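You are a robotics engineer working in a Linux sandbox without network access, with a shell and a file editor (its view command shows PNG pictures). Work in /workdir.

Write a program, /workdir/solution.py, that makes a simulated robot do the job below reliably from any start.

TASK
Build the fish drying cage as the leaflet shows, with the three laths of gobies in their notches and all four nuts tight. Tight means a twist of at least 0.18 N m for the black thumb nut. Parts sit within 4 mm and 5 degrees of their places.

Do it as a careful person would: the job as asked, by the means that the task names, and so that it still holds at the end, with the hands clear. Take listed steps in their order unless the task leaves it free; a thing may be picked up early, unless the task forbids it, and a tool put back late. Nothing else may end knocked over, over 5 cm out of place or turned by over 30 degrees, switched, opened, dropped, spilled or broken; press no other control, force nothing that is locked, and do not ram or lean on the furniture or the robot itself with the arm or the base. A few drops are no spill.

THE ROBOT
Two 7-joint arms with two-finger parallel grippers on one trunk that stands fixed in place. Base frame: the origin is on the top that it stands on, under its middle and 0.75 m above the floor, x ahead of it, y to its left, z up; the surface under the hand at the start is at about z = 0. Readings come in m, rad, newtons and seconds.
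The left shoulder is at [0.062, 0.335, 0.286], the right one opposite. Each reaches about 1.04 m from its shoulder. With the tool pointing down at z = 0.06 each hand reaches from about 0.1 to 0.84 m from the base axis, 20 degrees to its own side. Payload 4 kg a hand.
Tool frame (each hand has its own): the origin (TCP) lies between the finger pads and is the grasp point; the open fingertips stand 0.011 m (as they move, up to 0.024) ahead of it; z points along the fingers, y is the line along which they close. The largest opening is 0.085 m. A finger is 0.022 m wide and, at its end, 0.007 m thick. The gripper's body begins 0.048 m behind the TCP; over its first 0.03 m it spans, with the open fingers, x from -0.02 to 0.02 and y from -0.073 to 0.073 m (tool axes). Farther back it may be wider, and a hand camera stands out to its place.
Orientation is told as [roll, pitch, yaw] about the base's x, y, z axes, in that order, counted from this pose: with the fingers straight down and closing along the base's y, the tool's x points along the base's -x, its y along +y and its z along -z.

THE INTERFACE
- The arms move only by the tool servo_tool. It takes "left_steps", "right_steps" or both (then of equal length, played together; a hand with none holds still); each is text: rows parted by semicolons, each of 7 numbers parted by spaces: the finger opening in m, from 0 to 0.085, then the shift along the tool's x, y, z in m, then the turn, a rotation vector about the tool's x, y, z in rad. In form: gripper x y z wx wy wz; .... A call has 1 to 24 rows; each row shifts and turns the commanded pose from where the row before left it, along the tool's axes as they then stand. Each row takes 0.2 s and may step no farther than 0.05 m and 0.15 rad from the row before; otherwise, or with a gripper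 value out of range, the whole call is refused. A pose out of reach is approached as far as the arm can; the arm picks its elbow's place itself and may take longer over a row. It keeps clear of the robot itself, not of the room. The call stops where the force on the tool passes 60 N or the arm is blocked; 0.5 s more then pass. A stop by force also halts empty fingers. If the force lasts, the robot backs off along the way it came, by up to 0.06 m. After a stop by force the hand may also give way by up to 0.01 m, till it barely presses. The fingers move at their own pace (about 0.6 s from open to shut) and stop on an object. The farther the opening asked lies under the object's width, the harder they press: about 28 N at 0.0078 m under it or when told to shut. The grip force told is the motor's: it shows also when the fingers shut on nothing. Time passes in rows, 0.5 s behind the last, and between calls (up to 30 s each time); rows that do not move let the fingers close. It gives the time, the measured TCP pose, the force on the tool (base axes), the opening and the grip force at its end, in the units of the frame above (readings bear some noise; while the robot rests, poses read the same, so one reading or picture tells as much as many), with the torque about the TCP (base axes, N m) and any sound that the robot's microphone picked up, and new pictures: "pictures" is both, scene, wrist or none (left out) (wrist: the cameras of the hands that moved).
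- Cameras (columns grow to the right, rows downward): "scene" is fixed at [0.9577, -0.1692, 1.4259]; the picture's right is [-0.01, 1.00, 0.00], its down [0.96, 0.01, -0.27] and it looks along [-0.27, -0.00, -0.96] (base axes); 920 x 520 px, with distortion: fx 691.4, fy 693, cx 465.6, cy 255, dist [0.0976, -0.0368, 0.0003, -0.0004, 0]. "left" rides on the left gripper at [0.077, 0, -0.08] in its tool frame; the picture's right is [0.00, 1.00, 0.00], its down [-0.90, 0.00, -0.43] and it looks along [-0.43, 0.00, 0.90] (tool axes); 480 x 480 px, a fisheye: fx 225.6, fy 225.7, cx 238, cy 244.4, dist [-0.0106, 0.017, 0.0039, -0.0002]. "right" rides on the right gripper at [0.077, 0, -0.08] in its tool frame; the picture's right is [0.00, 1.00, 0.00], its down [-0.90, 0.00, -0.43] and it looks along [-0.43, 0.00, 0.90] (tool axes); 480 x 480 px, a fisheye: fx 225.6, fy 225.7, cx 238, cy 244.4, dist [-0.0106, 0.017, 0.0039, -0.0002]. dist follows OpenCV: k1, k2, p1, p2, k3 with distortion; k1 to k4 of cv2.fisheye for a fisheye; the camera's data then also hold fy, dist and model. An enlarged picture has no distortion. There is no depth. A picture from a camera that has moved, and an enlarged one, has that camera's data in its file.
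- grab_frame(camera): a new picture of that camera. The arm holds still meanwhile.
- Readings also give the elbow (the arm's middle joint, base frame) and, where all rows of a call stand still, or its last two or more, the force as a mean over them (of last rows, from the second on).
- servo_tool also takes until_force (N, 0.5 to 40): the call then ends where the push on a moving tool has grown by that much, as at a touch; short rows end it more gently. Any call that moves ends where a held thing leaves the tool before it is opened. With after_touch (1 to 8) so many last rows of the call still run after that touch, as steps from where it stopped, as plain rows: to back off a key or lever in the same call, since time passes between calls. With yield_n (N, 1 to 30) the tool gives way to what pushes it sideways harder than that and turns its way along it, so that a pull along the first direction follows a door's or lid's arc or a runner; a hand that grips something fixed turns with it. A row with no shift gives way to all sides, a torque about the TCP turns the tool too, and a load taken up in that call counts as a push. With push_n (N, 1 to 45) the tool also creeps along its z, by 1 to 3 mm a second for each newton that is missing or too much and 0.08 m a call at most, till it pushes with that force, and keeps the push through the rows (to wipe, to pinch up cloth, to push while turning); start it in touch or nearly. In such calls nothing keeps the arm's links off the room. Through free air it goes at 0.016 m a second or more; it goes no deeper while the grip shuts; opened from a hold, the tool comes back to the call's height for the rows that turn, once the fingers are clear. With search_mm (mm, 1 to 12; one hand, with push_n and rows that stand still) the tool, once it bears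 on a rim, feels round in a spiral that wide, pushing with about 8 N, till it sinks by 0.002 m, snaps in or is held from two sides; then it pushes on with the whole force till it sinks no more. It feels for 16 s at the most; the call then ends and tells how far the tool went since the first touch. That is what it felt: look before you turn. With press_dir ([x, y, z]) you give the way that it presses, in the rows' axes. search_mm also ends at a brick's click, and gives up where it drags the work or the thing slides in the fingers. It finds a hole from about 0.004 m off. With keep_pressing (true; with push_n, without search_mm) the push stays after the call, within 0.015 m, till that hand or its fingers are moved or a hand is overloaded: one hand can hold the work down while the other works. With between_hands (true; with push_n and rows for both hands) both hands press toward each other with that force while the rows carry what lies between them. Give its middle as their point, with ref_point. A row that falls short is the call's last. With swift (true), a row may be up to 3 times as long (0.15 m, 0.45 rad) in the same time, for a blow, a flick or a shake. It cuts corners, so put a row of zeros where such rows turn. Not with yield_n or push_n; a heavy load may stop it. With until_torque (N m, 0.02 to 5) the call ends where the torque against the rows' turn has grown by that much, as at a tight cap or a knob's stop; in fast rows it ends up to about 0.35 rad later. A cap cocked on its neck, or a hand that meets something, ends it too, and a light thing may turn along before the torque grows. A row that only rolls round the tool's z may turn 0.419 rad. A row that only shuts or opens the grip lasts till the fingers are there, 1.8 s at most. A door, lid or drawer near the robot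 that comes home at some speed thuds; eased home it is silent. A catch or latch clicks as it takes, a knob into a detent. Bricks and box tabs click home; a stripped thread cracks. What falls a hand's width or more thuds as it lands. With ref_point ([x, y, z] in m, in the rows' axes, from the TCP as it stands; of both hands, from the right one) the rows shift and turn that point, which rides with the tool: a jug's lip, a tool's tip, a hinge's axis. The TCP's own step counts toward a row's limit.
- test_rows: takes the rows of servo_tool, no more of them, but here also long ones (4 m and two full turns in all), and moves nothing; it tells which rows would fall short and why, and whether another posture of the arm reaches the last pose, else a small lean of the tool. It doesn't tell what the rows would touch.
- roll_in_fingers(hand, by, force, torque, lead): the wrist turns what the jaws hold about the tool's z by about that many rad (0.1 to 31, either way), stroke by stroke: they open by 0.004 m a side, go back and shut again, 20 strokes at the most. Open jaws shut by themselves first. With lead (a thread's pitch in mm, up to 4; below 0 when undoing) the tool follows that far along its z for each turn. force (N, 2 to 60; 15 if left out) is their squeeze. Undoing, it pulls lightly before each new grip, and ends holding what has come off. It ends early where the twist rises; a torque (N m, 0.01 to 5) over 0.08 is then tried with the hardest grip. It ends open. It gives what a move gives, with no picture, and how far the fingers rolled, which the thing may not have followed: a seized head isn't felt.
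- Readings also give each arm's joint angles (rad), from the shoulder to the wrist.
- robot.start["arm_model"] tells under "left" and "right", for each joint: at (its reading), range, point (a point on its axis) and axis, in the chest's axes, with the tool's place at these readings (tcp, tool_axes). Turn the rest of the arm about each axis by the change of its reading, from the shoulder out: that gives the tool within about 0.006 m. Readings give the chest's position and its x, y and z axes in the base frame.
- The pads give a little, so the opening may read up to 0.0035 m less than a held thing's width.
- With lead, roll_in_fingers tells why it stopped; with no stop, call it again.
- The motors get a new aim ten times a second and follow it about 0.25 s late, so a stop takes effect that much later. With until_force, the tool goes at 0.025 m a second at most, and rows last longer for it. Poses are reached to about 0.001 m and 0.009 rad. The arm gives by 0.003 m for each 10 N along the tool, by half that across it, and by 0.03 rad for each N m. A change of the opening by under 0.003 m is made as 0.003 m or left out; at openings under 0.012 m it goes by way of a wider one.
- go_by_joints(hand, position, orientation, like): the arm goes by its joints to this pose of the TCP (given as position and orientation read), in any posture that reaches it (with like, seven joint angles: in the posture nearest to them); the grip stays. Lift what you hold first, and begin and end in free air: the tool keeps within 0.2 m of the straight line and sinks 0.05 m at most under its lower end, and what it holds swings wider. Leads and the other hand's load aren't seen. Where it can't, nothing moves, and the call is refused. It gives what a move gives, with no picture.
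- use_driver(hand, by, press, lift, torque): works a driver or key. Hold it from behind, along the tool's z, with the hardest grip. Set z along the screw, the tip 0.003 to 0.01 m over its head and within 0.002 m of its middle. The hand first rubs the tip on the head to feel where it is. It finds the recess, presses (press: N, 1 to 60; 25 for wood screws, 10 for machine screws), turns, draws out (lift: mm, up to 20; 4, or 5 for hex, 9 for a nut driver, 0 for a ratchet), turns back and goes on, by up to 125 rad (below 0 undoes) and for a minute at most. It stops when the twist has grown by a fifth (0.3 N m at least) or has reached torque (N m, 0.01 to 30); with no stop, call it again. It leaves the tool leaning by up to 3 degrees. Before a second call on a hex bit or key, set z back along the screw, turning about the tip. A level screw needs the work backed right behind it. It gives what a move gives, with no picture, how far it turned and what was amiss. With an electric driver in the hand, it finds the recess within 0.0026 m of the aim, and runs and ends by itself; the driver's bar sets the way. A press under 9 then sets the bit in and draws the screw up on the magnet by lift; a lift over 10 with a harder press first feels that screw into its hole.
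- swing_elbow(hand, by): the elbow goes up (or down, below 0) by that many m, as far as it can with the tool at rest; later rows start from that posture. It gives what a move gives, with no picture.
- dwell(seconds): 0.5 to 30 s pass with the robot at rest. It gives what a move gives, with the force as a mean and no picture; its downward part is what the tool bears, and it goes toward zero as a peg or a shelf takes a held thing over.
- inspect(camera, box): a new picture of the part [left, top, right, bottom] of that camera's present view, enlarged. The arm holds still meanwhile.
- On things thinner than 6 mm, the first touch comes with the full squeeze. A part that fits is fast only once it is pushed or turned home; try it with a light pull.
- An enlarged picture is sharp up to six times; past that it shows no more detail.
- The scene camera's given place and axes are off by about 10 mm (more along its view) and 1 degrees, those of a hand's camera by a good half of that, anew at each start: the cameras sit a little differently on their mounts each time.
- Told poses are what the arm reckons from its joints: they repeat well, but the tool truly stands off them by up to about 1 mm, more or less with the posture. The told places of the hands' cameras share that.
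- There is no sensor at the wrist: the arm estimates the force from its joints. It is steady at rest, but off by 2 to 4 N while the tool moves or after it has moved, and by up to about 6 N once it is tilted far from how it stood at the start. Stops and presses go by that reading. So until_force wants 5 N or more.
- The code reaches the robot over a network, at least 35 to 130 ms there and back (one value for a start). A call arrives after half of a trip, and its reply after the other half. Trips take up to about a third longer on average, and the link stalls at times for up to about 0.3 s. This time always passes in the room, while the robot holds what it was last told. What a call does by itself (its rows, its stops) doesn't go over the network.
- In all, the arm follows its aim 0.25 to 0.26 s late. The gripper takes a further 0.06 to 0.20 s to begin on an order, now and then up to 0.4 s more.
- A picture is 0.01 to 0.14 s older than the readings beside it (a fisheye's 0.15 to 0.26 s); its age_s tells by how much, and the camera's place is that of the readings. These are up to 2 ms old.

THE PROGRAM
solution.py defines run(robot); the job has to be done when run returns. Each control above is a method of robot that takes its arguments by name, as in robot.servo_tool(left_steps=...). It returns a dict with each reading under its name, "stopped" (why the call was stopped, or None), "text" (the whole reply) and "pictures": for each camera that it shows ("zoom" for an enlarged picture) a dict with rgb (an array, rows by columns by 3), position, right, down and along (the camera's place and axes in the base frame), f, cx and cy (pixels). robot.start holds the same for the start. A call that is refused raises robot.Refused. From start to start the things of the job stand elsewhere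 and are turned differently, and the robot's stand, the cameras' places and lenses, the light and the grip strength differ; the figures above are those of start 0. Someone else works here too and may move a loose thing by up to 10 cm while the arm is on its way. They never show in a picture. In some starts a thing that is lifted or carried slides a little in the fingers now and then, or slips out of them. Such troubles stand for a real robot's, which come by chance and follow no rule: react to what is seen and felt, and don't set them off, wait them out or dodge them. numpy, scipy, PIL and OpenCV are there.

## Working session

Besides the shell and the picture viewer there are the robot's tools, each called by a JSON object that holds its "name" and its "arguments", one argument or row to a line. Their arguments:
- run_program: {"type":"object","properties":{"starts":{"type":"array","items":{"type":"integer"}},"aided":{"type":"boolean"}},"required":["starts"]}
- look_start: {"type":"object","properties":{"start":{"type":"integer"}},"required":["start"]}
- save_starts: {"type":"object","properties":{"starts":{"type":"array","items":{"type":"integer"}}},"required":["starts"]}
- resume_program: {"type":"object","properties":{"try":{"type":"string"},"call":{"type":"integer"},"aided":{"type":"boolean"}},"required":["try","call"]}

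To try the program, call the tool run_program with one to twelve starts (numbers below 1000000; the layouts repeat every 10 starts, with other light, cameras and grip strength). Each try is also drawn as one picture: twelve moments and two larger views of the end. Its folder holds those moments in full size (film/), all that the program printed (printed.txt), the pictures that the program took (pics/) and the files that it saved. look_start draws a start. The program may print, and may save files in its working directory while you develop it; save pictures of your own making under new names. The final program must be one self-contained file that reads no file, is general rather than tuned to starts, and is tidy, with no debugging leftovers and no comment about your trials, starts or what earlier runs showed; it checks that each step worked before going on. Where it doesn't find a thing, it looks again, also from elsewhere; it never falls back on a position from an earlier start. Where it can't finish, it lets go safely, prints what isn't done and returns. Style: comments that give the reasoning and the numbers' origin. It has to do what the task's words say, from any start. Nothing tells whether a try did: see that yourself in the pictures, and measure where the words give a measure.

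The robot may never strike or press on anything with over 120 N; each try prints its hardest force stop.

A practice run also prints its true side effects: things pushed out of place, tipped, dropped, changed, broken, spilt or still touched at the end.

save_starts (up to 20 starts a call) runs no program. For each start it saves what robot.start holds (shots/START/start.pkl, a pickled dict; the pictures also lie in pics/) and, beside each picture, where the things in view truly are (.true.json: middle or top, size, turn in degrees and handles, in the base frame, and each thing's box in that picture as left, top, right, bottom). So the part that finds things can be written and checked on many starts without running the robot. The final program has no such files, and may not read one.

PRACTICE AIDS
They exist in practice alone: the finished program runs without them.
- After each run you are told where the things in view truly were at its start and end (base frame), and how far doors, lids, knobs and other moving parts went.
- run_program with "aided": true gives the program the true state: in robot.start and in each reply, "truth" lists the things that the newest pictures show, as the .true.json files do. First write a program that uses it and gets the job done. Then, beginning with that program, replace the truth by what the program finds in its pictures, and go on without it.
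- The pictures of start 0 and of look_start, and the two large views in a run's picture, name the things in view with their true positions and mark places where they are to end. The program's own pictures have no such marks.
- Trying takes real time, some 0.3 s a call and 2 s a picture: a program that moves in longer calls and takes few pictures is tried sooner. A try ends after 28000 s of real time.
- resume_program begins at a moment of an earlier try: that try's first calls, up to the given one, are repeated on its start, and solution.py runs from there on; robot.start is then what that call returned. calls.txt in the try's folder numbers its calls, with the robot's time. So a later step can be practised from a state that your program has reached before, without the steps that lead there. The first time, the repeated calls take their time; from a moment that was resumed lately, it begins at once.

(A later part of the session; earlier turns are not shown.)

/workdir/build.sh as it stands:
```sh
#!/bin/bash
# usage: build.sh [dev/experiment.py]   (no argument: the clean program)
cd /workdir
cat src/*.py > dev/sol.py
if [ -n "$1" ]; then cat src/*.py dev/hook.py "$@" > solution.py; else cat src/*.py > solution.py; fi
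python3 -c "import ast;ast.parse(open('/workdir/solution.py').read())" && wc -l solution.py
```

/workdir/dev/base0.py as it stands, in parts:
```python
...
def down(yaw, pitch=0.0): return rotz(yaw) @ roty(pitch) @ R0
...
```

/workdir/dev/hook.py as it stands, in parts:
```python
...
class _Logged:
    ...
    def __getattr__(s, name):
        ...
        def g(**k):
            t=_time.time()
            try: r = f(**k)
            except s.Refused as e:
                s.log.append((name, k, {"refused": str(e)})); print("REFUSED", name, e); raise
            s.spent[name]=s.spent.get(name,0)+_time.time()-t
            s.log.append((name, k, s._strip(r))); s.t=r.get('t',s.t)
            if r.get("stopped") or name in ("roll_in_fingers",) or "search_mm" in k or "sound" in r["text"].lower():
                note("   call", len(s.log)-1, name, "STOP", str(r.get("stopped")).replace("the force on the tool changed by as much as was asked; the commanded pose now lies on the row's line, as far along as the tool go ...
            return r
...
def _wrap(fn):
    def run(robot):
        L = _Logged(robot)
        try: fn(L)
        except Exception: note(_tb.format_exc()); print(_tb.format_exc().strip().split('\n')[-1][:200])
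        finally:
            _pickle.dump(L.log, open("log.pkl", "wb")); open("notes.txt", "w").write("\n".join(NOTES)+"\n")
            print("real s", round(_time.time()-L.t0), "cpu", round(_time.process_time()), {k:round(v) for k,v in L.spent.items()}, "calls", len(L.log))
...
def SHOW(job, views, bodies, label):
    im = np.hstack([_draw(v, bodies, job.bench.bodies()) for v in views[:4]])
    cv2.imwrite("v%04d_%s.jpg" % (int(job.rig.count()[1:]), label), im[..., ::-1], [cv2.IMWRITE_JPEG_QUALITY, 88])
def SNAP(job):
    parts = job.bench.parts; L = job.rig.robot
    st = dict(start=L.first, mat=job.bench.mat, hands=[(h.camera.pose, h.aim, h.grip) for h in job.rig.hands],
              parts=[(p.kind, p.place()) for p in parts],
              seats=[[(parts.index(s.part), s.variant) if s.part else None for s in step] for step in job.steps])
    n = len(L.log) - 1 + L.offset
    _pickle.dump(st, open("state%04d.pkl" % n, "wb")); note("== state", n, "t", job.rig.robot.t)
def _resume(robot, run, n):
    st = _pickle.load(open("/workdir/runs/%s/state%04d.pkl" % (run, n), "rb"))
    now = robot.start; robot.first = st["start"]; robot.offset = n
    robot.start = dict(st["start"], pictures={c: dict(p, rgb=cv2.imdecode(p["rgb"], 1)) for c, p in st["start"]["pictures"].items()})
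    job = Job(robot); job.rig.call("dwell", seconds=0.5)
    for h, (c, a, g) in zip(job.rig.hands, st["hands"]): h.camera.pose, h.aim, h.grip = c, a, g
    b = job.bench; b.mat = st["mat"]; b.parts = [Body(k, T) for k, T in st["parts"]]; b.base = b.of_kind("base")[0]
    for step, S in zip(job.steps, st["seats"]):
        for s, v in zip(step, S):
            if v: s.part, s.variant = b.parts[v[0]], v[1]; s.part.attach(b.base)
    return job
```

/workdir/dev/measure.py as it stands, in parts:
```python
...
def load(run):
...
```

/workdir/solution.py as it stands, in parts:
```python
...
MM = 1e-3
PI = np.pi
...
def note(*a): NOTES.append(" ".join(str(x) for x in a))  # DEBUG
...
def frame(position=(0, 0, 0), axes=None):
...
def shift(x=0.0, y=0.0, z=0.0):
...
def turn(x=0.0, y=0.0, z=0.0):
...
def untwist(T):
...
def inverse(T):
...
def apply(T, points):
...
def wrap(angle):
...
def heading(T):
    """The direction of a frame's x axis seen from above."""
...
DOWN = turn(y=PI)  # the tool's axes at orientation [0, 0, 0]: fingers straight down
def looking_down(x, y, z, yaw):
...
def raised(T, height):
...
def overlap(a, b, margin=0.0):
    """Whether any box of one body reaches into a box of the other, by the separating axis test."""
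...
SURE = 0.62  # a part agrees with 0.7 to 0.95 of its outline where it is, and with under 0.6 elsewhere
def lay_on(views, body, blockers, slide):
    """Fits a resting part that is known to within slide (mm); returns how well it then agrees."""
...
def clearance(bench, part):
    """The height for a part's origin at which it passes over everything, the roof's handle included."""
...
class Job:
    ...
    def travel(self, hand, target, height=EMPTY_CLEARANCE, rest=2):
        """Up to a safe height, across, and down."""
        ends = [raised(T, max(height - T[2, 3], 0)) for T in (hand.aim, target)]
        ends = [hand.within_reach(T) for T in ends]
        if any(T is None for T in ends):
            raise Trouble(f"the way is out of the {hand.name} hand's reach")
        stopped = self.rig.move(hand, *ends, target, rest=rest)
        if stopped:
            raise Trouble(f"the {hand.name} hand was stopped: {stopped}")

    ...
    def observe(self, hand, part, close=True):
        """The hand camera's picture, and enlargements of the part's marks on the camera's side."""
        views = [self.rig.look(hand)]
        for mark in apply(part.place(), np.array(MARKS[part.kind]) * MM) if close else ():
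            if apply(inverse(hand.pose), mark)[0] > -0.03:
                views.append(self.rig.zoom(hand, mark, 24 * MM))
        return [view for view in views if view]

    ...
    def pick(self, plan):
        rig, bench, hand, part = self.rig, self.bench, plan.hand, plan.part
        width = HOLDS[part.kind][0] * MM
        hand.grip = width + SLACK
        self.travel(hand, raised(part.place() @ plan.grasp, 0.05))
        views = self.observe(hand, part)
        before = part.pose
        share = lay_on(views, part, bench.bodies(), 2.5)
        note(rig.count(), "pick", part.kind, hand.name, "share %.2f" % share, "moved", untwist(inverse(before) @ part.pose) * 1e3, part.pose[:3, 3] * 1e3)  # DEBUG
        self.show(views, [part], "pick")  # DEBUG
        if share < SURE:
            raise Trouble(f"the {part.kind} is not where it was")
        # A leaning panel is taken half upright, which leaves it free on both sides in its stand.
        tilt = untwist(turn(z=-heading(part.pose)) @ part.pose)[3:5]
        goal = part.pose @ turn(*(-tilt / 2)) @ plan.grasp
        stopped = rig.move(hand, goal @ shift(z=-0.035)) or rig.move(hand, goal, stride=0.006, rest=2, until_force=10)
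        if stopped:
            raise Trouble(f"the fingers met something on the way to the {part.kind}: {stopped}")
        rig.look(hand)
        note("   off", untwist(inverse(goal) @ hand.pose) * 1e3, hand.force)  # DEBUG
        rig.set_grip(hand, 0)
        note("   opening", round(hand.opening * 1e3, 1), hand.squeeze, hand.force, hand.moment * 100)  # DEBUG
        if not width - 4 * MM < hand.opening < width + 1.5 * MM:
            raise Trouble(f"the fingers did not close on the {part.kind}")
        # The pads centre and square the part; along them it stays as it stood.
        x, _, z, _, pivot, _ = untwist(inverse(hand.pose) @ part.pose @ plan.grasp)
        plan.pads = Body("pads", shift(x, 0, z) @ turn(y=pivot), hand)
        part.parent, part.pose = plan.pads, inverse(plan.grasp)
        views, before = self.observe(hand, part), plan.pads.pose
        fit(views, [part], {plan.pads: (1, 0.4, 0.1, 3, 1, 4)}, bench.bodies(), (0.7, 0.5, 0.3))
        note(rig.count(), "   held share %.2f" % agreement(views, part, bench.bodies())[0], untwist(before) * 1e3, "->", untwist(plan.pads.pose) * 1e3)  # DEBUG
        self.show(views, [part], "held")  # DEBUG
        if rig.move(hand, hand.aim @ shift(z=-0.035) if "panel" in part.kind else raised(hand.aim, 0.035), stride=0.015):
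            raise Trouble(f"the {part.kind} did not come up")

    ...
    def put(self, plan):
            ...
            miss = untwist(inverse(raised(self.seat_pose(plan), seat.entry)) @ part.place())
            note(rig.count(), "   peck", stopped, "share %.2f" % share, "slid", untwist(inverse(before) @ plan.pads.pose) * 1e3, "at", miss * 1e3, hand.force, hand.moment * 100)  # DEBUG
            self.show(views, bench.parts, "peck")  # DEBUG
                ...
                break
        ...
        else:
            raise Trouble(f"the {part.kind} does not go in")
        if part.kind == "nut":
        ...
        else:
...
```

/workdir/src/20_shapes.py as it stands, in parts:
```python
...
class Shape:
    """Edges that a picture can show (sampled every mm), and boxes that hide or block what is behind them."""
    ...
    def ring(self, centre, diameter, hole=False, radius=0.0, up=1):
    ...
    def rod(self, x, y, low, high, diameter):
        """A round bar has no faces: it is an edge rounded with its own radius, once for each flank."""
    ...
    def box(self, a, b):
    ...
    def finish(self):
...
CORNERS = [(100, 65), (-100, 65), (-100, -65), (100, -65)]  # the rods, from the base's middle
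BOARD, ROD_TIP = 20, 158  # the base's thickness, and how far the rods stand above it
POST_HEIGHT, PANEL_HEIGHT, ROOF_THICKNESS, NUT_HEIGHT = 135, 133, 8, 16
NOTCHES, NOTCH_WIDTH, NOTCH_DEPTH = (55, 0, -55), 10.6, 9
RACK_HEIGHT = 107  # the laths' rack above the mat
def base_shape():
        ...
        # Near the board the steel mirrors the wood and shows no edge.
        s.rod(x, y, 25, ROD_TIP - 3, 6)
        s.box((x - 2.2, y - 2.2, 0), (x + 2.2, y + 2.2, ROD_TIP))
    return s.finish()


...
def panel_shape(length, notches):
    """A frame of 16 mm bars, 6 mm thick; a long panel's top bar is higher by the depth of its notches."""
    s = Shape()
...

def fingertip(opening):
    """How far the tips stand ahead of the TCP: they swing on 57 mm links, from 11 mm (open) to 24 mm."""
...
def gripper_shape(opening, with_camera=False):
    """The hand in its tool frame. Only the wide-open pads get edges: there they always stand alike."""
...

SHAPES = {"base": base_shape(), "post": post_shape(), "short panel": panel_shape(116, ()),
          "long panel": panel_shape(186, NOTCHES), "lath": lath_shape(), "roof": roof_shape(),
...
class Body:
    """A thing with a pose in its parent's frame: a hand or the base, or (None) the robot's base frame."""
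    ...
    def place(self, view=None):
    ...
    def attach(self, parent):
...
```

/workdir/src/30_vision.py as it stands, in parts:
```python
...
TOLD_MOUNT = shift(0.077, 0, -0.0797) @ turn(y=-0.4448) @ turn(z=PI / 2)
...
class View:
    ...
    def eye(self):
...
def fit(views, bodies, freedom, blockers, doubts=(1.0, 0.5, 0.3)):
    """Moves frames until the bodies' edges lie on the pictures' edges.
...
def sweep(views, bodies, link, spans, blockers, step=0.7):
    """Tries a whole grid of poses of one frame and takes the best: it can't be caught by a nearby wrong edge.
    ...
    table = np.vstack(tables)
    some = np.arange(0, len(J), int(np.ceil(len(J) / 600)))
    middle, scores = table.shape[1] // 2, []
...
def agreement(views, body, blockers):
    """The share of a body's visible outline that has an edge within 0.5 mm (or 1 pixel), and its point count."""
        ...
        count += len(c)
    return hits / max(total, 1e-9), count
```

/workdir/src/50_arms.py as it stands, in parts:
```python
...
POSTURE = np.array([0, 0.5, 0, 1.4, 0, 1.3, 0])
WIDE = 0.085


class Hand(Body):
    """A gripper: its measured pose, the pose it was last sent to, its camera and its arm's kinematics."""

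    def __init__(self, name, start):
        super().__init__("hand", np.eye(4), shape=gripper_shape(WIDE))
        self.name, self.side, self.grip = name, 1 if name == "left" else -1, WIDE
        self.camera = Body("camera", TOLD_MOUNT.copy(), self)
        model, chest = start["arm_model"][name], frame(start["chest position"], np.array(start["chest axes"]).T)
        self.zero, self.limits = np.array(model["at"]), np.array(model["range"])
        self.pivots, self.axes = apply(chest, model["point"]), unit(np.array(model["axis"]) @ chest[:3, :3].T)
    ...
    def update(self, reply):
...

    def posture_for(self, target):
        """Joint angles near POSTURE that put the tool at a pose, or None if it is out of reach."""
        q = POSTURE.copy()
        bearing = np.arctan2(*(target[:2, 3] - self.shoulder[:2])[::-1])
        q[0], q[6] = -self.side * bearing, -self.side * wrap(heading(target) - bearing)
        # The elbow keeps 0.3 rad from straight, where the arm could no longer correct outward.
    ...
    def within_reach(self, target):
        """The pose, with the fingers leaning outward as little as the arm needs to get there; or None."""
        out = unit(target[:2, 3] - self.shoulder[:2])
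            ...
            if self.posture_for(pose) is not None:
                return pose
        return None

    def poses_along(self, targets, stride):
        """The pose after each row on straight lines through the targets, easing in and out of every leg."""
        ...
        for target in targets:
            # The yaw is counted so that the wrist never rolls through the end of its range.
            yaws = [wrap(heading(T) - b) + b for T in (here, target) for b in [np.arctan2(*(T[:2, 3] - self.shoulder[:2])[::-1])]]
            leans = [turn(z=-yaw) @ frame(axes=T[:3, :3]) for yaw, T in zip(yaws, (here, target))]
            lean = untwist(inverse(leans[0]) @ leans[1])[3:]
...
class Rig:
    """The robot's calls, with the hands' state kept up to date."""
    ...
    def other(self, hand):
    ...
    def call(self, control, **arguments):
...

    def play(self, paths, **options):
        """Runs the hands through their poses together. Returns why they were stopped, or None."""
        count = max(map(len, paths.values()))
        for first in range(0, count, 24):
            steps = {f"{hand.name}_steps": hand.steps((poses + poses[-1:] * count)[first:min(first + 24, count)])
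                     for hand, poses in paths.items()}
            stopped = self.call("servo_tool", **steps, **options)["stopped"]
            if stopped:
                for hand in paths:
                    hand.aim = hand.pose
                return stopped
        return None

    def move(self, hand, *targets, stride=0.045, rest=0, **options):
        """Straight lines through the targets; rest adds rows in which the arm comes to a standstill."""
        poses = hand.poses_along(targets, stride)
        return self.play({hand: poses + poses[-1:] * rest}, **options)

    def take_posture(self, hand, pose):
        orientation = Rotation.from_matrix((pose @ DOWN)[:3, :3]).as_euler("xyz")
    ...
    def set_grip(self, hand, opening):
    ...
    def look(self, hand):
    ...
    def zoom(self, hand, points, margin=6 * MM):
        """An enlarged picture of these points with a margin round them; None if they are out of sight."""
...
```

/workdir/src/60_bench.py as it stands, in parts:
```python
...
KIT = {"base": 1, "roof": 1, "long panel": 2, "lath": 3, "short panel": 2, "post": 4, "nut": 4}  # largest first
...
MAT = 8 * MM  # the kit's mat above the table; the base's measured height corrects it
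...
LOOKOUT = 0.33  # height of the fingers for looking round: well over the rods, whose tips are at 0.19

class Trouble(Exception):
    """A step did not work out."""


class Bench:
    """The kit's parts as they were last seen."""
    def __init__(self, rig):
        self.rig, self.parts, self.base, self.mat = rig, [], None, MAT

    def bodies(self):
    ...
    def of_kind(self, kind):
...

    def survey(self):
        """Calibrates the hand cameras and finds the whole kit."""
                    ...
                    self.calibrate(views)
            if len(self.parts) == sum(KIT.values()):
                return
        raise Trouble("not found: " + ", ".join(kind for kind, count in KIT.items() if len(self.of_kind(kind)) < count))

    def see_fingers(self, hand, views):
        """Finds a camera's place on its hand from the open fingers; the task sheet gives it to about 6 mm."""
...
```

View /workdir/runs/014_start26/v0070_hover.jpg

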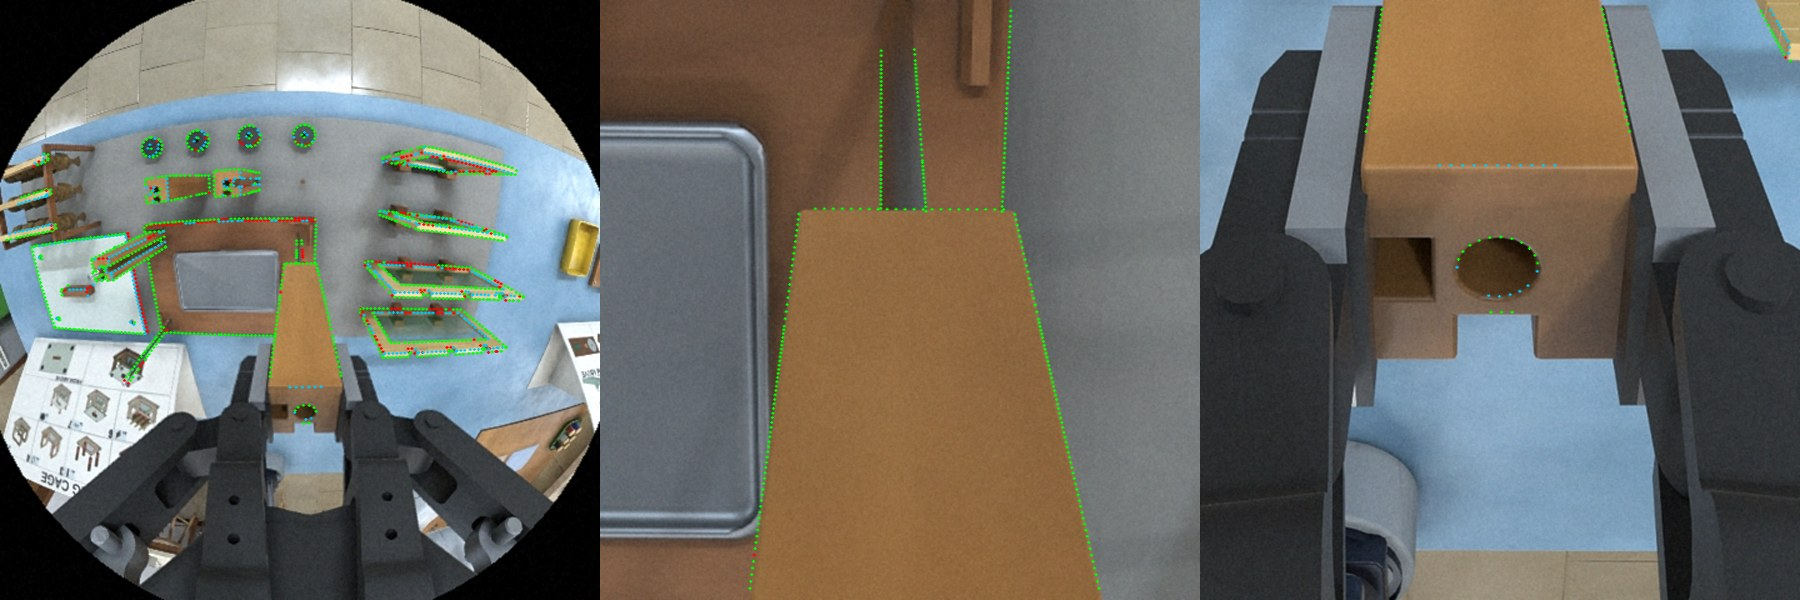

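```bash
cd /workdir && python3 - <<'EOF'
import re
def sub(path, a, b, n=1):
    s=open(path).read(); assert s.count(a)>=1, (path,a); open(path,'w').write(s.replace(a,b) if n==0 else s.replace(a,b,n))
# shapes
sub('src/20_shapes.py','''        s.rod(x, y, 25, ROD_TIP - 3, 6)
''','''        s.rod(x, y, 25, ROD_TIP - 3, 6)
        s.ring((x, y, ROD_TIP), 6, radius=0.7)
''')
sub('src/20_shapes.py','''def fingertip(opening):''','''def holder_shape(kind):
    """What a waiting part rests on, roughly and in that part's frame: a peg, a stand or the laths' rack."""
    s = Shape()
    if kind == "post":
        s.box((-3.5, -3.5, 0), (3.5, 3.5, 22))
    elif kind == "lath":
        for x, y in itertools.product((-66, 66), (-58, 58)):
            s.box((x - 5, 0, -8), (x + 5, 1.1 * y, 0))
            s.box((x - 5, y - 5, -RACK_HEIGHT), (x + 5, y + 5, 0))
    else:
        for x, y in itertools.product((-35, 35), (-9.5, 9.5)):
            s.box((x - 7, y - 5, 0), (x + 7, y + 5, 30))
    return s.finish()


def fingertip(opening):''')
# vision
sub('src/30_vision.py','''    return hits / max(total, 1e-9), count
''','''    return hits / max(total, 1e-9), count


def refit(views, body, link, spans, freedom, blockers, gain):
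    """Fits a frame where it should be, and again after a sweep through the spans; returns the agreement.

    The swept pose is kept only if it agrees better by gain, since one viewpoint leaves depth vague.
    """
    first, results = link.pose, []
    for far in (False, True):
        link.pose = first
        if far:
            sweep(views, [body], link, spans, blockers, step=1.2)
        fit(views, [body], {link: freedom}, blockers, (1.0, 0.7, 0.5, 0.3))
        results.append((agreement(views, body, blockers)[0], link.pose))
    note("   refit %.2f %.2f" % (results[0][0], results[1][0]), *(untwist(inverse(first) @ T) * 1e3 for _, T in results))  # DEBUG
    share, link.pose = results[int(results[1][0] > results[0][0] + gain)]
    return share
''')
sub('src/30_vision.py','''    some = np.arange(0, len(J), int(np.ceil(len(J) / 600)))''','''    some = np.arange(0, len(J), int(np.ceil(len(J) / (600 if len(grid) < 1e5 else 250))))''')
# arms
sub('src/50_arms.py','''WIDE = 0.085

''','''WIDE = 0.085


class Trouble(Exception):
    """A step did not work out."""

''')
sub('src/60_bench.py','''class Trouble(Exception):
    """A step did not work out."""


''','')
sub('src/50_arms.py','''        self.camera = Body("camera", TOLD_MOUNT.copy(), self)
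''','''        self.camera = Body("camera", TOLD_MOUNT.copy(), self)
        self.load = None  # the Hold of what it carries
''')
sub('src/50_arms.py','''        """The pose, with the fingers leaning outward as little as the arm needs to get there; or None."""''','''        """The pose, with the fingers leaning outward as little as the arm needs to get there."""''')
sub('src/50_arms.py','''                return pose
        return None

    def poses_along''','''                return pose
        return target

    def poses_along''')
sub('src/50_arms.py','''            # The yaw is counted so that the wrist never rolls through the end of its range.
            yaws = [wrap(heading(T) - b) + b for T in (here, target) for b in [np.arctan2(*(T[:2, 3] - self.shoulder[:2])[::-1])]]
''','''            yaws = [0, 0]
            if np.linalg.norm(untwist(inverse(here) @ target)[3:]) > 0.6:
                # A large turn is counted so that the wrist never rolls through the end of its range.
                wound = -self.side * self.joints[6] / 2 if np.allclose(here[:3, :3], self.aim[:3, :3], atol=0.3) else 0
                yaws = [self.bearing(T) + near + wrap(heading(T) - self.bearing(T) - near) for T, near in ((here, wound), (target, 0))]
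''')
sub('src/50_arms.py','''    def posture_for(self, target):''','''    def bearing(self, pose):
        """The direction from the shoulder to a pose, seen from above."""
        return np.arctan2(*(pose[:2, 3] - self.shoulder[:2])[::-1])

    def posture_for(self, target):''')
sub('src/50_arms.py','''        bearing = np.arctan2(*(target[:2, 3] - self.shoulder[:2])[::-1])
        q[0]''','''        bearing = self.bearing(target)
        q[0]''')
s=open('src/50_arms.py').read()
a=s.index('    def play(self'); b=s.index('    def move(self')
s=s[:a]+'''    def play(self, paths, **options):
        """Runs the hands through their poses together. Returns whether they met the touch that was asked for."""
        count = max(map(len, paths.values()))
        for first in range(0, count, 24):
            steps = {f"{hand.name}_steps": hand.steps((poses + poses[-1:] * count)[first:min(first + 24, count)])
                     for hand, poses in paths.items()}
            stopped = self.call("servo_tool", **steps, **options)["stopped"]
            for hand in paths if stopped else ():
                hand.aim = hand.pose
            for hand in self.hands:
                if hand.load and not hand.load.grasp.fits(hand.opening):
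                    raise Trouble(f"the {hand.load.part.kind} slipped out of the {hand.name} hand")
            if stopped and "as much as was asked" not in stopped:
                raise Trouble(stopped)
            if stopped:
                return True
        return False

'''+s[b:]
open('src/50_arms.py','w').write(s)
EOF
cat > src/70_plan.py <<'EOF'


# ---------------------------------------------------------------- where parts go, and how they are held

class Seat:
    """A part's place in the cage, in the base's frame. entry is how far above it the fit begins (m)."""

    def __init__(self, kind, x, y, z, yaw, entry):
        self.kind, self.entry = kind, entry * MM
        self.nominal = shift(x * MM, y * MM, z * MM) @ turn(z=yaw)
        self.plan = None  # how it was filled

    def variants(self):
        """The turns that look the same once the part is in."""
        count = {"post": 1, "nut": 8}.get(self.kind, 2)
        return [turn(z=2 * PI * k / count) for k in range(count)]


def leaflet():
    """The leaflet's steps 2 to 7 (step 1 is the base itself), each with its seats."""
    (a, b), top = CORNERS[0], POST_HEIGHT + ROOF_THICKNESS
    # A post's grooves face its two neighbours; a lath's lower bar meets the panels first.
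    return [[Seat("post", x, y, 0, PI + k * PI / 2, ROD_TIP) for k, (x, y) in enumerate(CORNERS)],
            [Seat("short panel", x, 0, 0, PI / 2, POST_HEIGHT) for x in (a, -a)],
            [Seat("long panel", 0, y, 0, 0, POST_HEIGHT) for y in (b, -b)],
            [Seat("lath", x, 0, PANEL_HEIGHT - NOTCH_DEPTH, PI / 2, NOTCH_DEPTH + 7) for x in NOTCHES],
            [Seat("roof", 0, 0, POST_HEIGHT, 0, ROD_TIP - POST_HEIGHT)],
            [Seat("nut", x, y, top, 0, ROD_TIP - top) for x, y in CORNERS]]


class Grasp:
    """A tool pose in a part's frame, from the fingertips' pose and the width between them (mm)."""

    def __init__(self, tips, width, cost=0.0, slack=18):
        self.pose, self.cost = tips @ shift(z=-fingertip(width * MM)), cost
        self.width, self.opening = width * MM, (width + slack) * MM

    def fits(self, opening):
        """The pads give by up to 3.5 mm (task sheet)."""
        return self.width - 4 * MM < opening < self.width + 1.5 * MM


# How wide each part is in the fingers and at what height of it the fingertips end (mm): over the whole top
# bar of a panel, short of a lath's fish, clear of the roof's board, over the whole head of a nut.
TOP_HOLDS = {"post": (24, POST_HEIGHT - 32), "short panel": (6, PANEL_HEIGHT - 21), "long panel": (6, PANEL_HEIGHT - 27),
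             "lath": (8, -5), "roof": (15.6, ROOF_THICKNESS + 3), "nut": (28, 3.5)}


def top_grasps(kind):
    """The grasps from above with which a part can be put in. Leaning about the closing axis adds reach."""
    width, height = TOP_HOLDS[kind]
    count = {"post": 4, "nut": 8}.get(kind, 2)
    # A leaning pad's lower corner dips by about 7 mm times the lean.
    return [Grasp(shift(z=(height + 7 * abs(lean)) * MM) @ turn(z=2 * PI * k / count) @ DOWN @ turn(y=lean), width, 10 * abs(lean))
            for lean in ((0,) if kind in ("nut", "post") else (0, 0.2, -0.2, 0.35, -0.35)) for k in range(count)]


class Plan:
    """Which hand takes which part to which seat, and how."""

    def __init__(self, hand, part, grasp, seat, variant):
        self.hand, self.part, self.grasp, self.seat, self.variant = hand, part, grasp, seat, variant


class Hold(Body):
    """A part in a hand. Its own pose is how far the part lies off the grasp that was meant."""

    def __init__(self, hand, part, grasp):
        # The pads centre and square the part; along them it stays as it stood.
        x, _, z, _, pivot, _ = untwist(inverse(hand.pose) @ part.place() @ grasp.pose)
        super().__init__("hold", shift(x, 0, z) @ turn(y=pivot), hand)
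        self.part, self.grasp, self.origin = part, grasp, part.place()
        part.parent, part.pose = self, inverse(grasp.pose)

    def tool_for(self, pose):
        """The tool's pose that puts the part at a pose."""
        return pose @ inverse(self.pose @ self.part.pose)


def strain(hand, tool):
    """A cost for long reach and for a wound-up wrist."""
    return 20 * max(np.linalg.norm(tool[:2, 3] - hand.shoulder[:2]) - 0.55, 0) + 0.2 * wrap(heading(tool) - hand.bearing(tool)) ** 2


def choose(bench, parts, seats):
    """The most comfortable way to bring one of the parts straight to one of the seats, or None."""
    options, least = [], np.full((len(parts), len(seats)), np.inf)
    for hand, (i, part), (j, seat) in itertools.product(bench.rig.hands, enumerate(parts), enumerate(seats)):
        for grasp, variant in itertools.product(top_grasps(part.kind), seat.variants()):
            ends = [part.place(), bench.base.pose @ seat.nominal @ variant]
            cost = grasp.cost + 0.2 * np.linalg.norm(hand.aim[:2, 3] - ends[0][:2, 3]) + sum(strain(hand, T @ grasp.pose) for T in ends)
            options.append(((i, j), cost, ends, Plan(hand, part, grasp, seat, variant)))
            least[i, j] = min(least[i, j], cost)
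    # Parts and seats are paired as a whole, lest the last part be left with a seat that no hand can bring it to.
    pairs = set(zip(*linear_sum_assignment(least)))
    for _, _, ends, plan in sorted(options, key=lambda option: (option[0] not in pairs, option[1])):
        bulk = gripper_shape(plan.grasp.opening, with_camera=True)
        others = [other for other in bench.parts + bench.holders if other is not plan.part]
        if any(overlap(Body("hand", T @ plan.grasp.pose, shape=bulk), other, 1 * MM) for T in ends for other in others):
            continue
        ends += [raised(ends[0], 0.04), raised(ends[1], bench.clearance(plan.part) - ends[1][2, 3])]
        if all(plan.hand.posture_for(T @ plan.grasp.pose) is not None for T in ends[::-1]):
            return plan
    return None
EOF
cat > src/80_job.py <<'EOF'


# ---------------------------------------------------------------- the job

# The spots of a part that are worth an enlarged picture (mm, in its own frame).
MARKS = {"post": [(0, 0, 0), (0, 0, POST_HEIGHT)], "nut": [(0, 0, NUT_HEIGHT)], "lath": [(64, 0, 8), (-64, 0, 8)],
         "short panel": [(x, 0, z) for x in (50, -50) for z in (0, PANEL_HEIGHT)],
         "long panel": [(x, 0, PANEL_HEIGHT) for x in (80, -80)], "roof": [(x, y, ROOF_THICKNESS) for x, y in CORNERS]}
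TURN_STEP = np.radians(0.5)
EMPTY_CLEARANCE = 0.25  # the TCP's height at which empty fingers pass over everything
# Where a part is tried, in turn, if it does not go in (mm). The fits catch from about 1 mm off, so the
# aim is tried twice and then on two rings round it.
SEARCH = [(0, 0)] * 2 + [(r * np.cos(a), r * np.sin(a)) for r, count in ((1.2, 5), (2.3, 9))
                         for a in 4 * PI * np.arange(count) / count]
TIGHT = 0.3  # N m; the task asks for 0.18, and the wrist's twist is only an estimate


class Job:
    def __init__(self, robot):
        self.rig = Rig(robot)
        self.bench = Bench(self.rig)
        self.steps = leaflet()

    def seats(self, kind=None):
        return [seat for step in self.steps for seat in step if kind in (None, seat.kind)]

    def cage(self):
        return [self.bench.base] + [seat.plan.part for seat in self.seats() if seat.plan]

    # ---- moving and looking

    def travel(self, hand, target, height=EMPTY_CLEARANCE, rest=2):
        """Up to a safe height, across, and down."""
        self.rig.move(hand, *(hand.within_reach(raised(T, max(height - T[2, 3], 0))) for T in (hand.aim, target)), target, rest=rest)

    def park(self, hand):
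        pose = looking_down(0.42, hand.side * 0.58, LOOKOUT, PI)
        if np.linalg.norm(hand.aim[:3, 3] - pose[:3, 3]) > 0.01:
            self.travel(hand, pose, rest=0)

    def observe(self, hand, part):
        """The hand camera's picture, and enlargements of the part's marks on the camera's side."""
        views = [self.rig.look(hand)]
        for mark in apply(part.place(), np.array(MARKS[part.kind]) * MM):
            if apply(inverse(hand.pose), mark)[0] > -0.03:
                views.append(self.rig.zoom(hand, mark, 24 * MM))
        return [view for view in views if view]

    def align(self, hand, body, goal, within=0.58):
        """Nudges the hand till a body that rides on it is at the goal, to within so many of the arm's steps."""
        for nudge in range(4):
            view = self.rig.look(hand)
            T = body.place()
            # The arm takes up poses in steps of 1 mm and half a degree, so only whole steps are asked for.
            spin = untwist(goal @ inverse(T))[3:] / TURN_STEP
            spin = TURN_STEP * np.round(spin) * (np.abs(spin) > within)
            way = (goal[:3, 3] - T[:3, 3] - np.cross(spin, T[:3, 3] - hand.pose[:3, 3])) / MM
            way = MM * np.round(way) * (np.abs(way) > (within, within, 1.2))
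            note("   miss", untwist(inverse(goal) @ T) * 1e3)  # DEBUG
            if nudge == 3 or not (spin.any() or way.any()):
                return view
            self.rig.move(hand, frame(hand.aim[:3, 3] + way, turn(*spin)[:3, :3] @ hand.aim[:3, :3]), rest=2)

    # ---- taking and letting go

    def close_on(self, hand, part, grasp, goal):
        """Brings the open fingers round a part, along their own length, and shuts them."""
        rig = self.rig
        rig.move(hand, goal @ shift(z=-0.035))
        if rig.move(hand, goal, stride=0.006, rest=2, until_force=10):
            raise Trouble(f"the fingers met something on the way to the {part.kind}")
        share, count = agreement([self.align(hand, hand, goal, within=1.3)], part, self.bench.bodies())
        note("   there %.2f" % share, count, hand.force)  # DEBUG
        if share < 0.45 and count >= 15:
            raise Trouble(f"the {part.kind} has been moved")
        rig.set_grip(hand, 0)
        note("   opening", round(hand.opening * 1e3, 1), hand.squeeze, hand.force)  # DEBUG
        if not grasp.fits(hand.opening):
            raise Trouble(f"the fingers did not close on the {part.kind}")

    def pick(self, hand, part, grasp):
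        rig, bench = self.rig, self.bench
        self.park(rig.other(hand))
        hand.grip = grasp.opening
        self.travel(hand, raised(part.place() @ grasp.pose, 0.05))
        views = self.observe(hand, part)
        before = part.pose  # DEBUG
        share = lay_on(views, part, bench.bodies(), 2.5)
        note(rig.count(), "pick", part.kind, hand.name, "share %.2f" % share, "moved", untwist(inverse(before) @ part.pose) * 1e3, part.pose[:3, 3] * 1e3)  # DEBUG
        SHOW(self, views, [part], "pick")  # DEBUG
        if share < SURE:
            raise Trouble(f"the {part.kind} is not where it was")
        # A leaning panel is taken half upright, which leaves it free on both sides in its stand.
        tilt = untwist(turn(z=-heading(part.pose)) @ part.pose)[3]
        goal = part.pose @ turn(x=-tilt / 2) @ grasp.pose
        hand.grip += 2 * abs(apply(inverse(goal), (part.pose @ grasp.pose)[:3, 3])[1])
        self.close_on(hand, part, grasp, goal)
        hand.load = Hold(hand, part, grasp)
        views, before = self.observe(hand, part), hand.load.pose
        fit(views, [part], {hand.load: (1, 0.4, 0.1, 3, 1, 4)}, bench.bodies(), (0.7, 0.5, 0.3))
        note(rig.count(), "   held share %.2f" % agreement(views, part, bench.bodies())[0], untwist(before) * 1e3, "->", untwist(hand.load.pose) * 1e3)  # DEBUG
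        SHOW(self, views, [part], "held")  # DEBUG
        rig.move(hand, frame(hand.aim[:3, 3] + 0.035 * part.place()[:3, 2], hand.aim[:3, :3]), stride=0.015)

    def let_go(self, hand):
        hold, hand.load = hand.load, None
        hold.part.attach(None)
        self.rig.set_grip(hand, hold.grasp.opening)

    # ---- fitting

    def seat_pose(self, plan):
        """Where the part has to go, as the two posts or panels that take it really stand within their play."""
        seat, nominal = plan.seat, self.bench.base.pose @ plan.seat.nominal
        if seat.kind in ("post", "roof", "nut"):
            return nominal @ plan.variant
        mouths = []
        for support in sorted(self.seats("long panel" if seat.kind == "lath" else "post"),
                              key=lambda other: np.linalg.norm(other.nominal[:2, 3] - seat.nominal[:2, 3]))[:2]:
            along = apply(inverse(seat.nominal), support.nominal[:3, 3])[0]
            # A groove's middle is 9 mm from its post's axis.
            along -= 0 if seat.kind == "lath" else np.sign(along) * 9 * MM
            found = inverse(nominal) @ support.plan.part.place() @ inverse(support.nominal @ support.plan.variant) @ seat.nominal
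            mouths.append((along, *(apply(found, (along, 0, seat.entry))[:2] - (along, 0))))
        (a, xa, ya), (b, xb, yb) = mouths
        return nominal @ shift((xa + xb) / 2, (ya + yb) / 2) @ turn(z=(ya - yb) / (a - b)) @ plan.variant

    def measure_hold(self, hand, views):
        """A part can slide along the pads and pivot between them."""
        hold = hand.load
        return refit(views, hold.part, hold, (3, 0, 10, 0, 80, 0), (0.3, 0.2, 0.2, 3, 2, 2), self.bench.bodies(), 0.05)

    def measure_base(self, views):
        """The base is loose, and each arm reckons its place a little differently."""
        bench, cage = self.bench, self.cage()
        sweep(views, cage, bench.base, (3, 3, 0, 0, 0, 15), bench.bodies())
        fit(views, cage, {bench.base: (1, 1, 0.1, 0.1, 0.1, 3)}, bench.bodies(), (0.7, 0.5, 0.3))
        shares, counts = np.array([agreement(views, body, bench.bodies()) for body in cage]).T
        note("   base %.2f" % (shares @ counts / max(counts.sum(), 1)), bench.base.pose[:3, 3] * 1e3, round(heading(bench.base.pose) * 1e3))  # DEBUG
        if shares @ counts < 0.5 * counts.sum():
            raise Trouble("the base is not where it was")

    def height_left(self, plan):
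        return plan.part.place()[2, 3] - self.seat_pose(plan)[2, 3]

    def lower(self, plan, height, **options):
        """Straight down till the part is this high over its seat. Returns whether it touched something first."""
        return self.rig.move(plan.hand, raised(plan.hand.aim, height - self.height_left(plan)), **options)

    def insert(self, plan):
        """Goes down into the seat. Returns whether the part got there, or as near as a slide in the fingers explains."""
        entry = plan.seat.entry
        # 6 N is the gentlest stop that the arm's force estimate allows. A nut meets its thread 6 mm down the rod.
        touched = self.lower(plan, entry - 8 * MM, stride=0.002, rest=2, until_force=6)
        note(self.rig.count(), "   peck", touched, untwist(inverse(raised(self.seat_pose(plan), entry)) @ plan.part.place()) * 1e3, plan.hand.force)  # DEBUG
        if plan.part.kind == "nut":
            self.measure_hold(plan.hand, self.observe(plan.hand, plan.part))
            return self.height_left(plan) < entry - 3.5 * MM
        # The arm strays by a millimetre on a long way down, which would twist the posts; so it goes in stages.
        for height in np.arange(entry - 40 * MM, 15 * MM, -40 * MM):
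            touched = touched or self.lower(plan, height, rest=2, until_force=10)
            if not touched:
                self.align(plan.hand, plan.part, raised(self.seat_pose(plan), self.height_left(plan)), within=0.9)
        touched = touched or self.lower(plan, -2.5 * MM, stride=0.003, until_force=6)
        note("   home", touched, untwist(inverse(self.seat_pose(plan)) @ plan.part.place()) * 1e3, plan.hand.force)  # DEBUG
        return self.height_left(plan) < 8 * MM

    def level(self, plan, over):
        """A panel that caught at one end has pivoted, unseen from edge on; set on both posts' tops, it turns back."""
        aside = frame(over[:3, 3] + 7 * MM * over[:3, 1], over[:3, :3])
        self.rig.move(plan.hand, aside)
        if self.lower(plan, plan.seat.entry - 3 * MM, stride=0.002, until_force=12):
            note("   levelled at", self.height_left(plan) * 1e3)  # DEBUG
        self.rig.move(plan.hand, aside, over, rest=2)

    def put(self, plan):
        rig, hand, part, seat = self.rig, plan.hand, plan.part, plan.seat
        # The first look is from high enough to see the seat past the part; the second from just over it.
        target = hand.load.tool_for(self.seat_pose(plan))
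        self.travel(hand, hand.within_reach(raised(target, seat.entry + 45 * MM)), target[2, 3] - self.seat_pose(plan)[2, 3] + self.bench.clearance(part))
        views = self.observe(hand, part)
        SHOW(self, views, self.bench.parts, "far")  # DEBUG
        share = self.measure_hold(hand, views)
        self.measure_base(views)
        note(rig.count(), "far share %.2f" % share, untwist(hand.load.pose) * 1e3, hand.force)  # DEBUG
        gap = seat.entry + 9 * MM
        rig.move(hand, hand.load.tool_for(raised(self.seat_pose(plan), gap)), stride=0.01, rest=2, until_force=10)
        views += self.observe(hand, part)
        SHOW(self, views[-1:], self.bench.parts, "hover")  # DEBUG
        self.measure_base(views)
        for x, y in SEARCH:
            self.align(hand, part, shift(x * MM, y * MM, gap) @ self.seat_pose(plan))
            over = hand.aim
            if self.insert(plan):
                break
            rig.move(hand, over, stride=0.02, rest=2)
            if "panel" in part.kind:
                self.level(plan, over)
            self.measure_hold(hand, self.observe(hand, part))
        else:
            raise Trouble(f"the {part.kind} does not go in")
        self.let_go(hand) if part.kind != "nut" else self.screw_on(hand)
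        part.parent, part.pose = self.bench.base, inverse(self.bench.base.pose) @ self.seat_pose(plan)
        rig.move(hand, raised(hand.aim, 0.065), stride=0.03, rest=2)

    def screw_on(self, hand):
        """The M6 rods' pitch is 1 mm, and a nut has some 6 turns to go; one call makes two to three."""
        hold, hand.load = hand.load, None
        hold.part.attach(None)
        for _ in range(6):
            reply = self.rig.call("roll_in_fingers", hand=hand.name, by=31 if ROLLS > 1 else 2.5, torque=TIGHT, lead=1.0)
            note("   roll", hand.pose[:3, 3] * 1e3, hand.force)  # DEBUG
            hand.aim = hand.pose
            if reply["stopped"] or ROLLS == 1:
                break
        self.rig.set_grip(hand, hold.grasp.opening)
        if ROLLS == 1: return  # DEBUG
        if "torque asked for" not in (reply["stopped"] or ""):
            raise Trouble(f"the nut did not come tight: {reply['stopped']}")

    # ---- checking

    def inspect(self, plan):
        """Measures a part in the cage from two places; returns how far it is off its seat (in the seat's axes)."""
        rig, bench, hand, part = self.rig, self.bench, plan.hand, plan.part
        seated = plan.seat.nominal @ plan.variant
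        over = raised(bench.base.pose @ seated @ plan.grasp.pose, 0.065)
        # From the second place the camera looks down on the part's middle and past one of its faces.
        back = min((raised(over @ shift(-0.08, y), 0.02) for y in (0.04, -0.04)), key=lambda T: np.linalg.norm(T[:2, 3] - hand.shoulder[:2]))
        views = []
        for station in (over, back):
            self.travel(hand, hand.within_reach(station), min(EMPTY_CLEARANCE, over[2, 3]))
            views += self.observe(hand, part)
        self.measure_base(views)
        spans = {"post": (2.5, 2.5, 8, 0, 0, 120), "nut": (1.5, 1.5, 9, 0, 0, 0), "roof": (1.5, 1.5, 9, 80, 60, 0),
                 "lath": (2.5, 2.5, 9, 0, 80, 30)}.get(part.kind, (1.5, 1.5, 9, 0, 0, 0))
        freedom = {"post": (1, 1, 0.7, 3, 3, 50), "nut": (1, 1, 3, 1, 1, 0)}.get(part.kind, (1.5, 1.5, 1, 8, 8, 15))
        share = refit(views, part, part, spans, freedom, bench.bodies(), 0.04)
        off = untwist(inverse(seated) @ part.pose)
        note(rig.count(), "   placed", part.kind, "share %.2f" % share, off * 1e3)  # DEBUG
        SHOW(self, views, bench.parts, "placed")  # DEBUG
        if share < SURE - 0.1:
            raise Trouble(f"the {part.kind} is not in its place")
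        return off

    def square_posts(self):
        """A panel that brushes a groove's wall turns the post; it is taken by two corners and turned back."""
        rig = self.rig
        for seat in self.seats("post"):
            hand, post = seat.plan.hand, seat.plan.part
            self.park(rig.other(hand))
            for _ in range(3):
                yaw = self.inspect(seat.plan)[5]
                if abs(yaw) < SQUARE:
                    break
                # The corners beside the grooves are 33.6 mm apart; 5 mm outward, the pads clear the panels.
                grasp = min((Grasp(shift(-3.5 * MM, -3.5 * MM, (POST_HEIGHT - 12) * MM) @ turn(z=a) @ DOWN, 33.6) for a in (PI / 4, -3 * PI / 4)),
                            key=lambda grasp: strain(hand, post.place() @ grasp.pose))
                hand.grip = grasp.opening
                self.travel(hand, raised(post.place() @ grasp.pose, 0.05))
                self.close_on(hand, post, grasp, post.place() @ grasp.pose)
                axis = shift(*post.place()[:3, 3])
                rig.move(hand, axis @ turn(z=-yaw) @ inverse(axis) @ hand.aim, rest=2)
                post.pose = post.pose @ turn(z=-yaw)
                rig.set_grip(hand, grasp.opening)
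                rig.move(hand, raised(hand.aim, 0.06), stride=0.03)

    def fill(self, seats):
        """Fills one of the seats, and sees that the part sits."""
        kind = seats[0].kind
        plan = choose(self.bench, [part for part in self.bench.of_kind(kind) if part not in self.cage()], seats)
        if plan is None:
            raise Trouble(f"no hand can bring a {kind} to its place")
        self.pick(plan.hand, plan.part, plan.grasp)
        self.put(plan)
        off = self.inspect(plan)
        # The task allows 4 mm and 87 mrad; a part that rests on a rim is at least 4.5 mm high or 60 mrad aslant.
        if (np.abs(off) > np.array([3.5, 3.5, 2.5 if ROLLS > 1 or kind != "nut" else 9, 35, 35, 70]) * MM).any():
            plan.part.attach(None)
            note("NOT SEATED")  # DEBUG
        else:
            plan.seat.plan = plan

    def build(self):
        if not self.bench.parts:  # DEBUG
            self.bench.survey()  # DEBUG
        for hand in self.rig.hands: note(hand.name, untwist(inverse(TOLD_MOUNT) @ hand.camera.pose) * 1e3)  # DEBUG
        for seats in self.steps[:STEPS]:
            if seats[0].kind == "lath" and not any(seat.plan for seat in seats):
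                self.square_posts()
            for _ in range(8):
                if not all(seat.plan for seat in seats):
                    SNAP(self)  # DEBUG
                    self.fill([seat for seat in seats if not seat.plan])
        for hand in self.rig.hands:
            self.park(hand)


SQUARE = np.radians(2)
STEPS, ROLLS = 6, 5  # DEBUG
def SHOW(*a): pass  # DEBUG
def SNAP(*a): pass  # DEBUG
EOF
python3 - <<'EOF'
def sub(path, a, b):
    s=open(path).read(); assert s.count(a)==1, (path,a); open(path,'w').write(s.replace(a,b))
p='/workdir/src/60_bench.py'
sub(p,'''        self.rig, self.parts, self.base, self.mat = rig, [], None, MAT
''','''        self.rig, self.parts, self.holders, self.base, self.mat = rig, [], [], None, MAT
''')
sub(p,'''    def survey(self):''','''    def clearance(self, part):
        """The height for an upright part's origin at which it passes over everything, the roof's handle included."""
        return self.base.pose[2, 3] + (ROD_TIP + 25) * MM - part.shape.corners[:, 2].min()

    def survey(self):''')
sub(p,'''            if len(self.parts) == sum(KIT.values()):
                return
''','''            if len(self.parts) == sum(KIT.values()):
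                return self.add_holders()
''')
sub(p,'''    def see_fingers(self''','''    def add_holders(self):
        """The pegs, stands and rack are where the parts first stood; the rack is under the middle lath."""
        laths = self.of_kind("lath")
        middle = min(laths, key=lambda lath: sum(np.linalg.norm(lath.pose[:3, 3] - other.pose[:3, 3]) for other in laths))
        for part in [middle] + self.of_kind("post") + self.of_kind("short panel") + self.of_kind("long panel"):
            self.holders.append(Body("holder", shift(*part.pose[:3, 3]) @ turn(z=heading(part.pose)), shape=holder_shape(part.kind)))

    def see_fingers(self''')
p='/workdir/dev/hook.py'
s=open(p).read()
a=s.index('def SNAP(job)')
s=s[:a]+'''def SNAP(job):
    parts = job.bench.parts; L = job.rig.robot; H = job.rig.hands
    def pl(p): return (H.index(p.hand), parts.index(p.part), p.grasp.__dict__, p.variant)
    st = dict(start=L.first, bench={k: v for k, v in job.bench.__dict__.items() if isinstance(v, (float, np.ndarray))}, hands=[(h.camera.pose, h.aim, h.grip) for h in H],
              parts=[(p.kind, p.place()) for p in parts], holders=[(h.pose, h.shape.boxes) for h in job.bench.holders],
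              seats=[[pl(s.plan) if s.plan else None for s in step] for step in job.steps])
    n = len(L.log) - 1 + L.offset
    _pickle.dump(st, open("state%04d.pkl" % n, "wb")); note("== state", n, "t", job.rig.robot.t)
def _load(job, st):
    H = job.rig.hands
    for h, (c, a, g) in zip(H, st["hands"]): h.camera.pose, h.aim, h.grip = c, a, g
    b = job.bench; b.__dict__.update(st["bench"]); b.parts = [Body(k, T) for k, T in st["parts"]]; b.base = b.of_kind("base")[0]; b.holders = []
    for T, boxes in st["holders"]:
        sh = Shape(); sh.boxes = list(boxes / MM); b.holders.append(Body("holder", T, shape=sh.finish()))
    for step, S in zip(job.steps, st["seats"]):
        for s, v in zip(step, S):
            if v:
                g = Grasp(np.eye(4), 10); g.__dict__.update(v[2])
                s.plan = Plan(H[v[0]], b.parts[v[1]], g, s, v[3]); s.plan.part.attach(b.base)
def _resume(robot, run, n):
    st = _pickle.load(open("/workdir/runs/%s/state%04d.pkl" % (run, n), "rb"))
    robot.first = st["start"]; robot.offset = n
    robot.start = dict(st["start"], pictures={c: dict(p, rgb=cv2.imdecode(p["rgb"], 1)) for c, p in st["start"]["pictures"].items()})
    job = Job(robot); job.rig.call("dwell", seconds=0.5); _load(job, st)
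    return job
'''
s=s.replace('''            _pickle.dump(L.log''','''            import os; note("cwd", os.getcwd())
            _pickle.dump(L.log''')
s=s.replace("for v in views[:4]])","for v in views[:6]])")
open(p,'w').write(s)
EOF
cat > dev/exp_job.py <<'EOF'
STEPS, ROLLS = 6, 5
run=_wrap(lambda robot: Job(robot).build())
EOF
./build.sh dev/exp_job.py; python3 -m pyflakes solution.py 2>&1 | head
```

```text
1421 solution.py
python3.13: No module named pyflakes
```

```bash
cd /workdir && python3 - <<'EOF'
def sub(path, a, b):
    s=open(path).read(); assert s.count(a)==1, (path,a); open(path,'w').write(s.replace(a,b))
p='/workdir/src/80_job.py'
sub(p,'''        over = raised(bench.base.pose @ seated @ plan.grasp.pose, 0.065)
''','''        over = bench.base.pose @ seated @ plan.grasp.pose
        over[2, 3] = max(over[2, 3] + 0.06, EMPTY_CLEARANCE)
''')
sub(p,'''raised(over @ shift(-0.08, y), 0.02) for y''','''frame(np.r_[apply(over, (-0.08, y, 0))[:2], over[2, 3]], over[:3, :3]) for y''')
sub(p,'''hand.within_reach(station), min(EMPTY_CLEARANCE, over[2, 3]))''','''hand.within_reach(station))''')
sub(p,'''        rig.move(hand, raised(hand.aim, 0.065), stride=0.03, rest=2)
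''','''        rig.move(hand, raised(hand.aim, 0.05), stride=0.03)
''')
EOF
./build.sh dev/exp_job.py
```

```text
1422 solution.py
```

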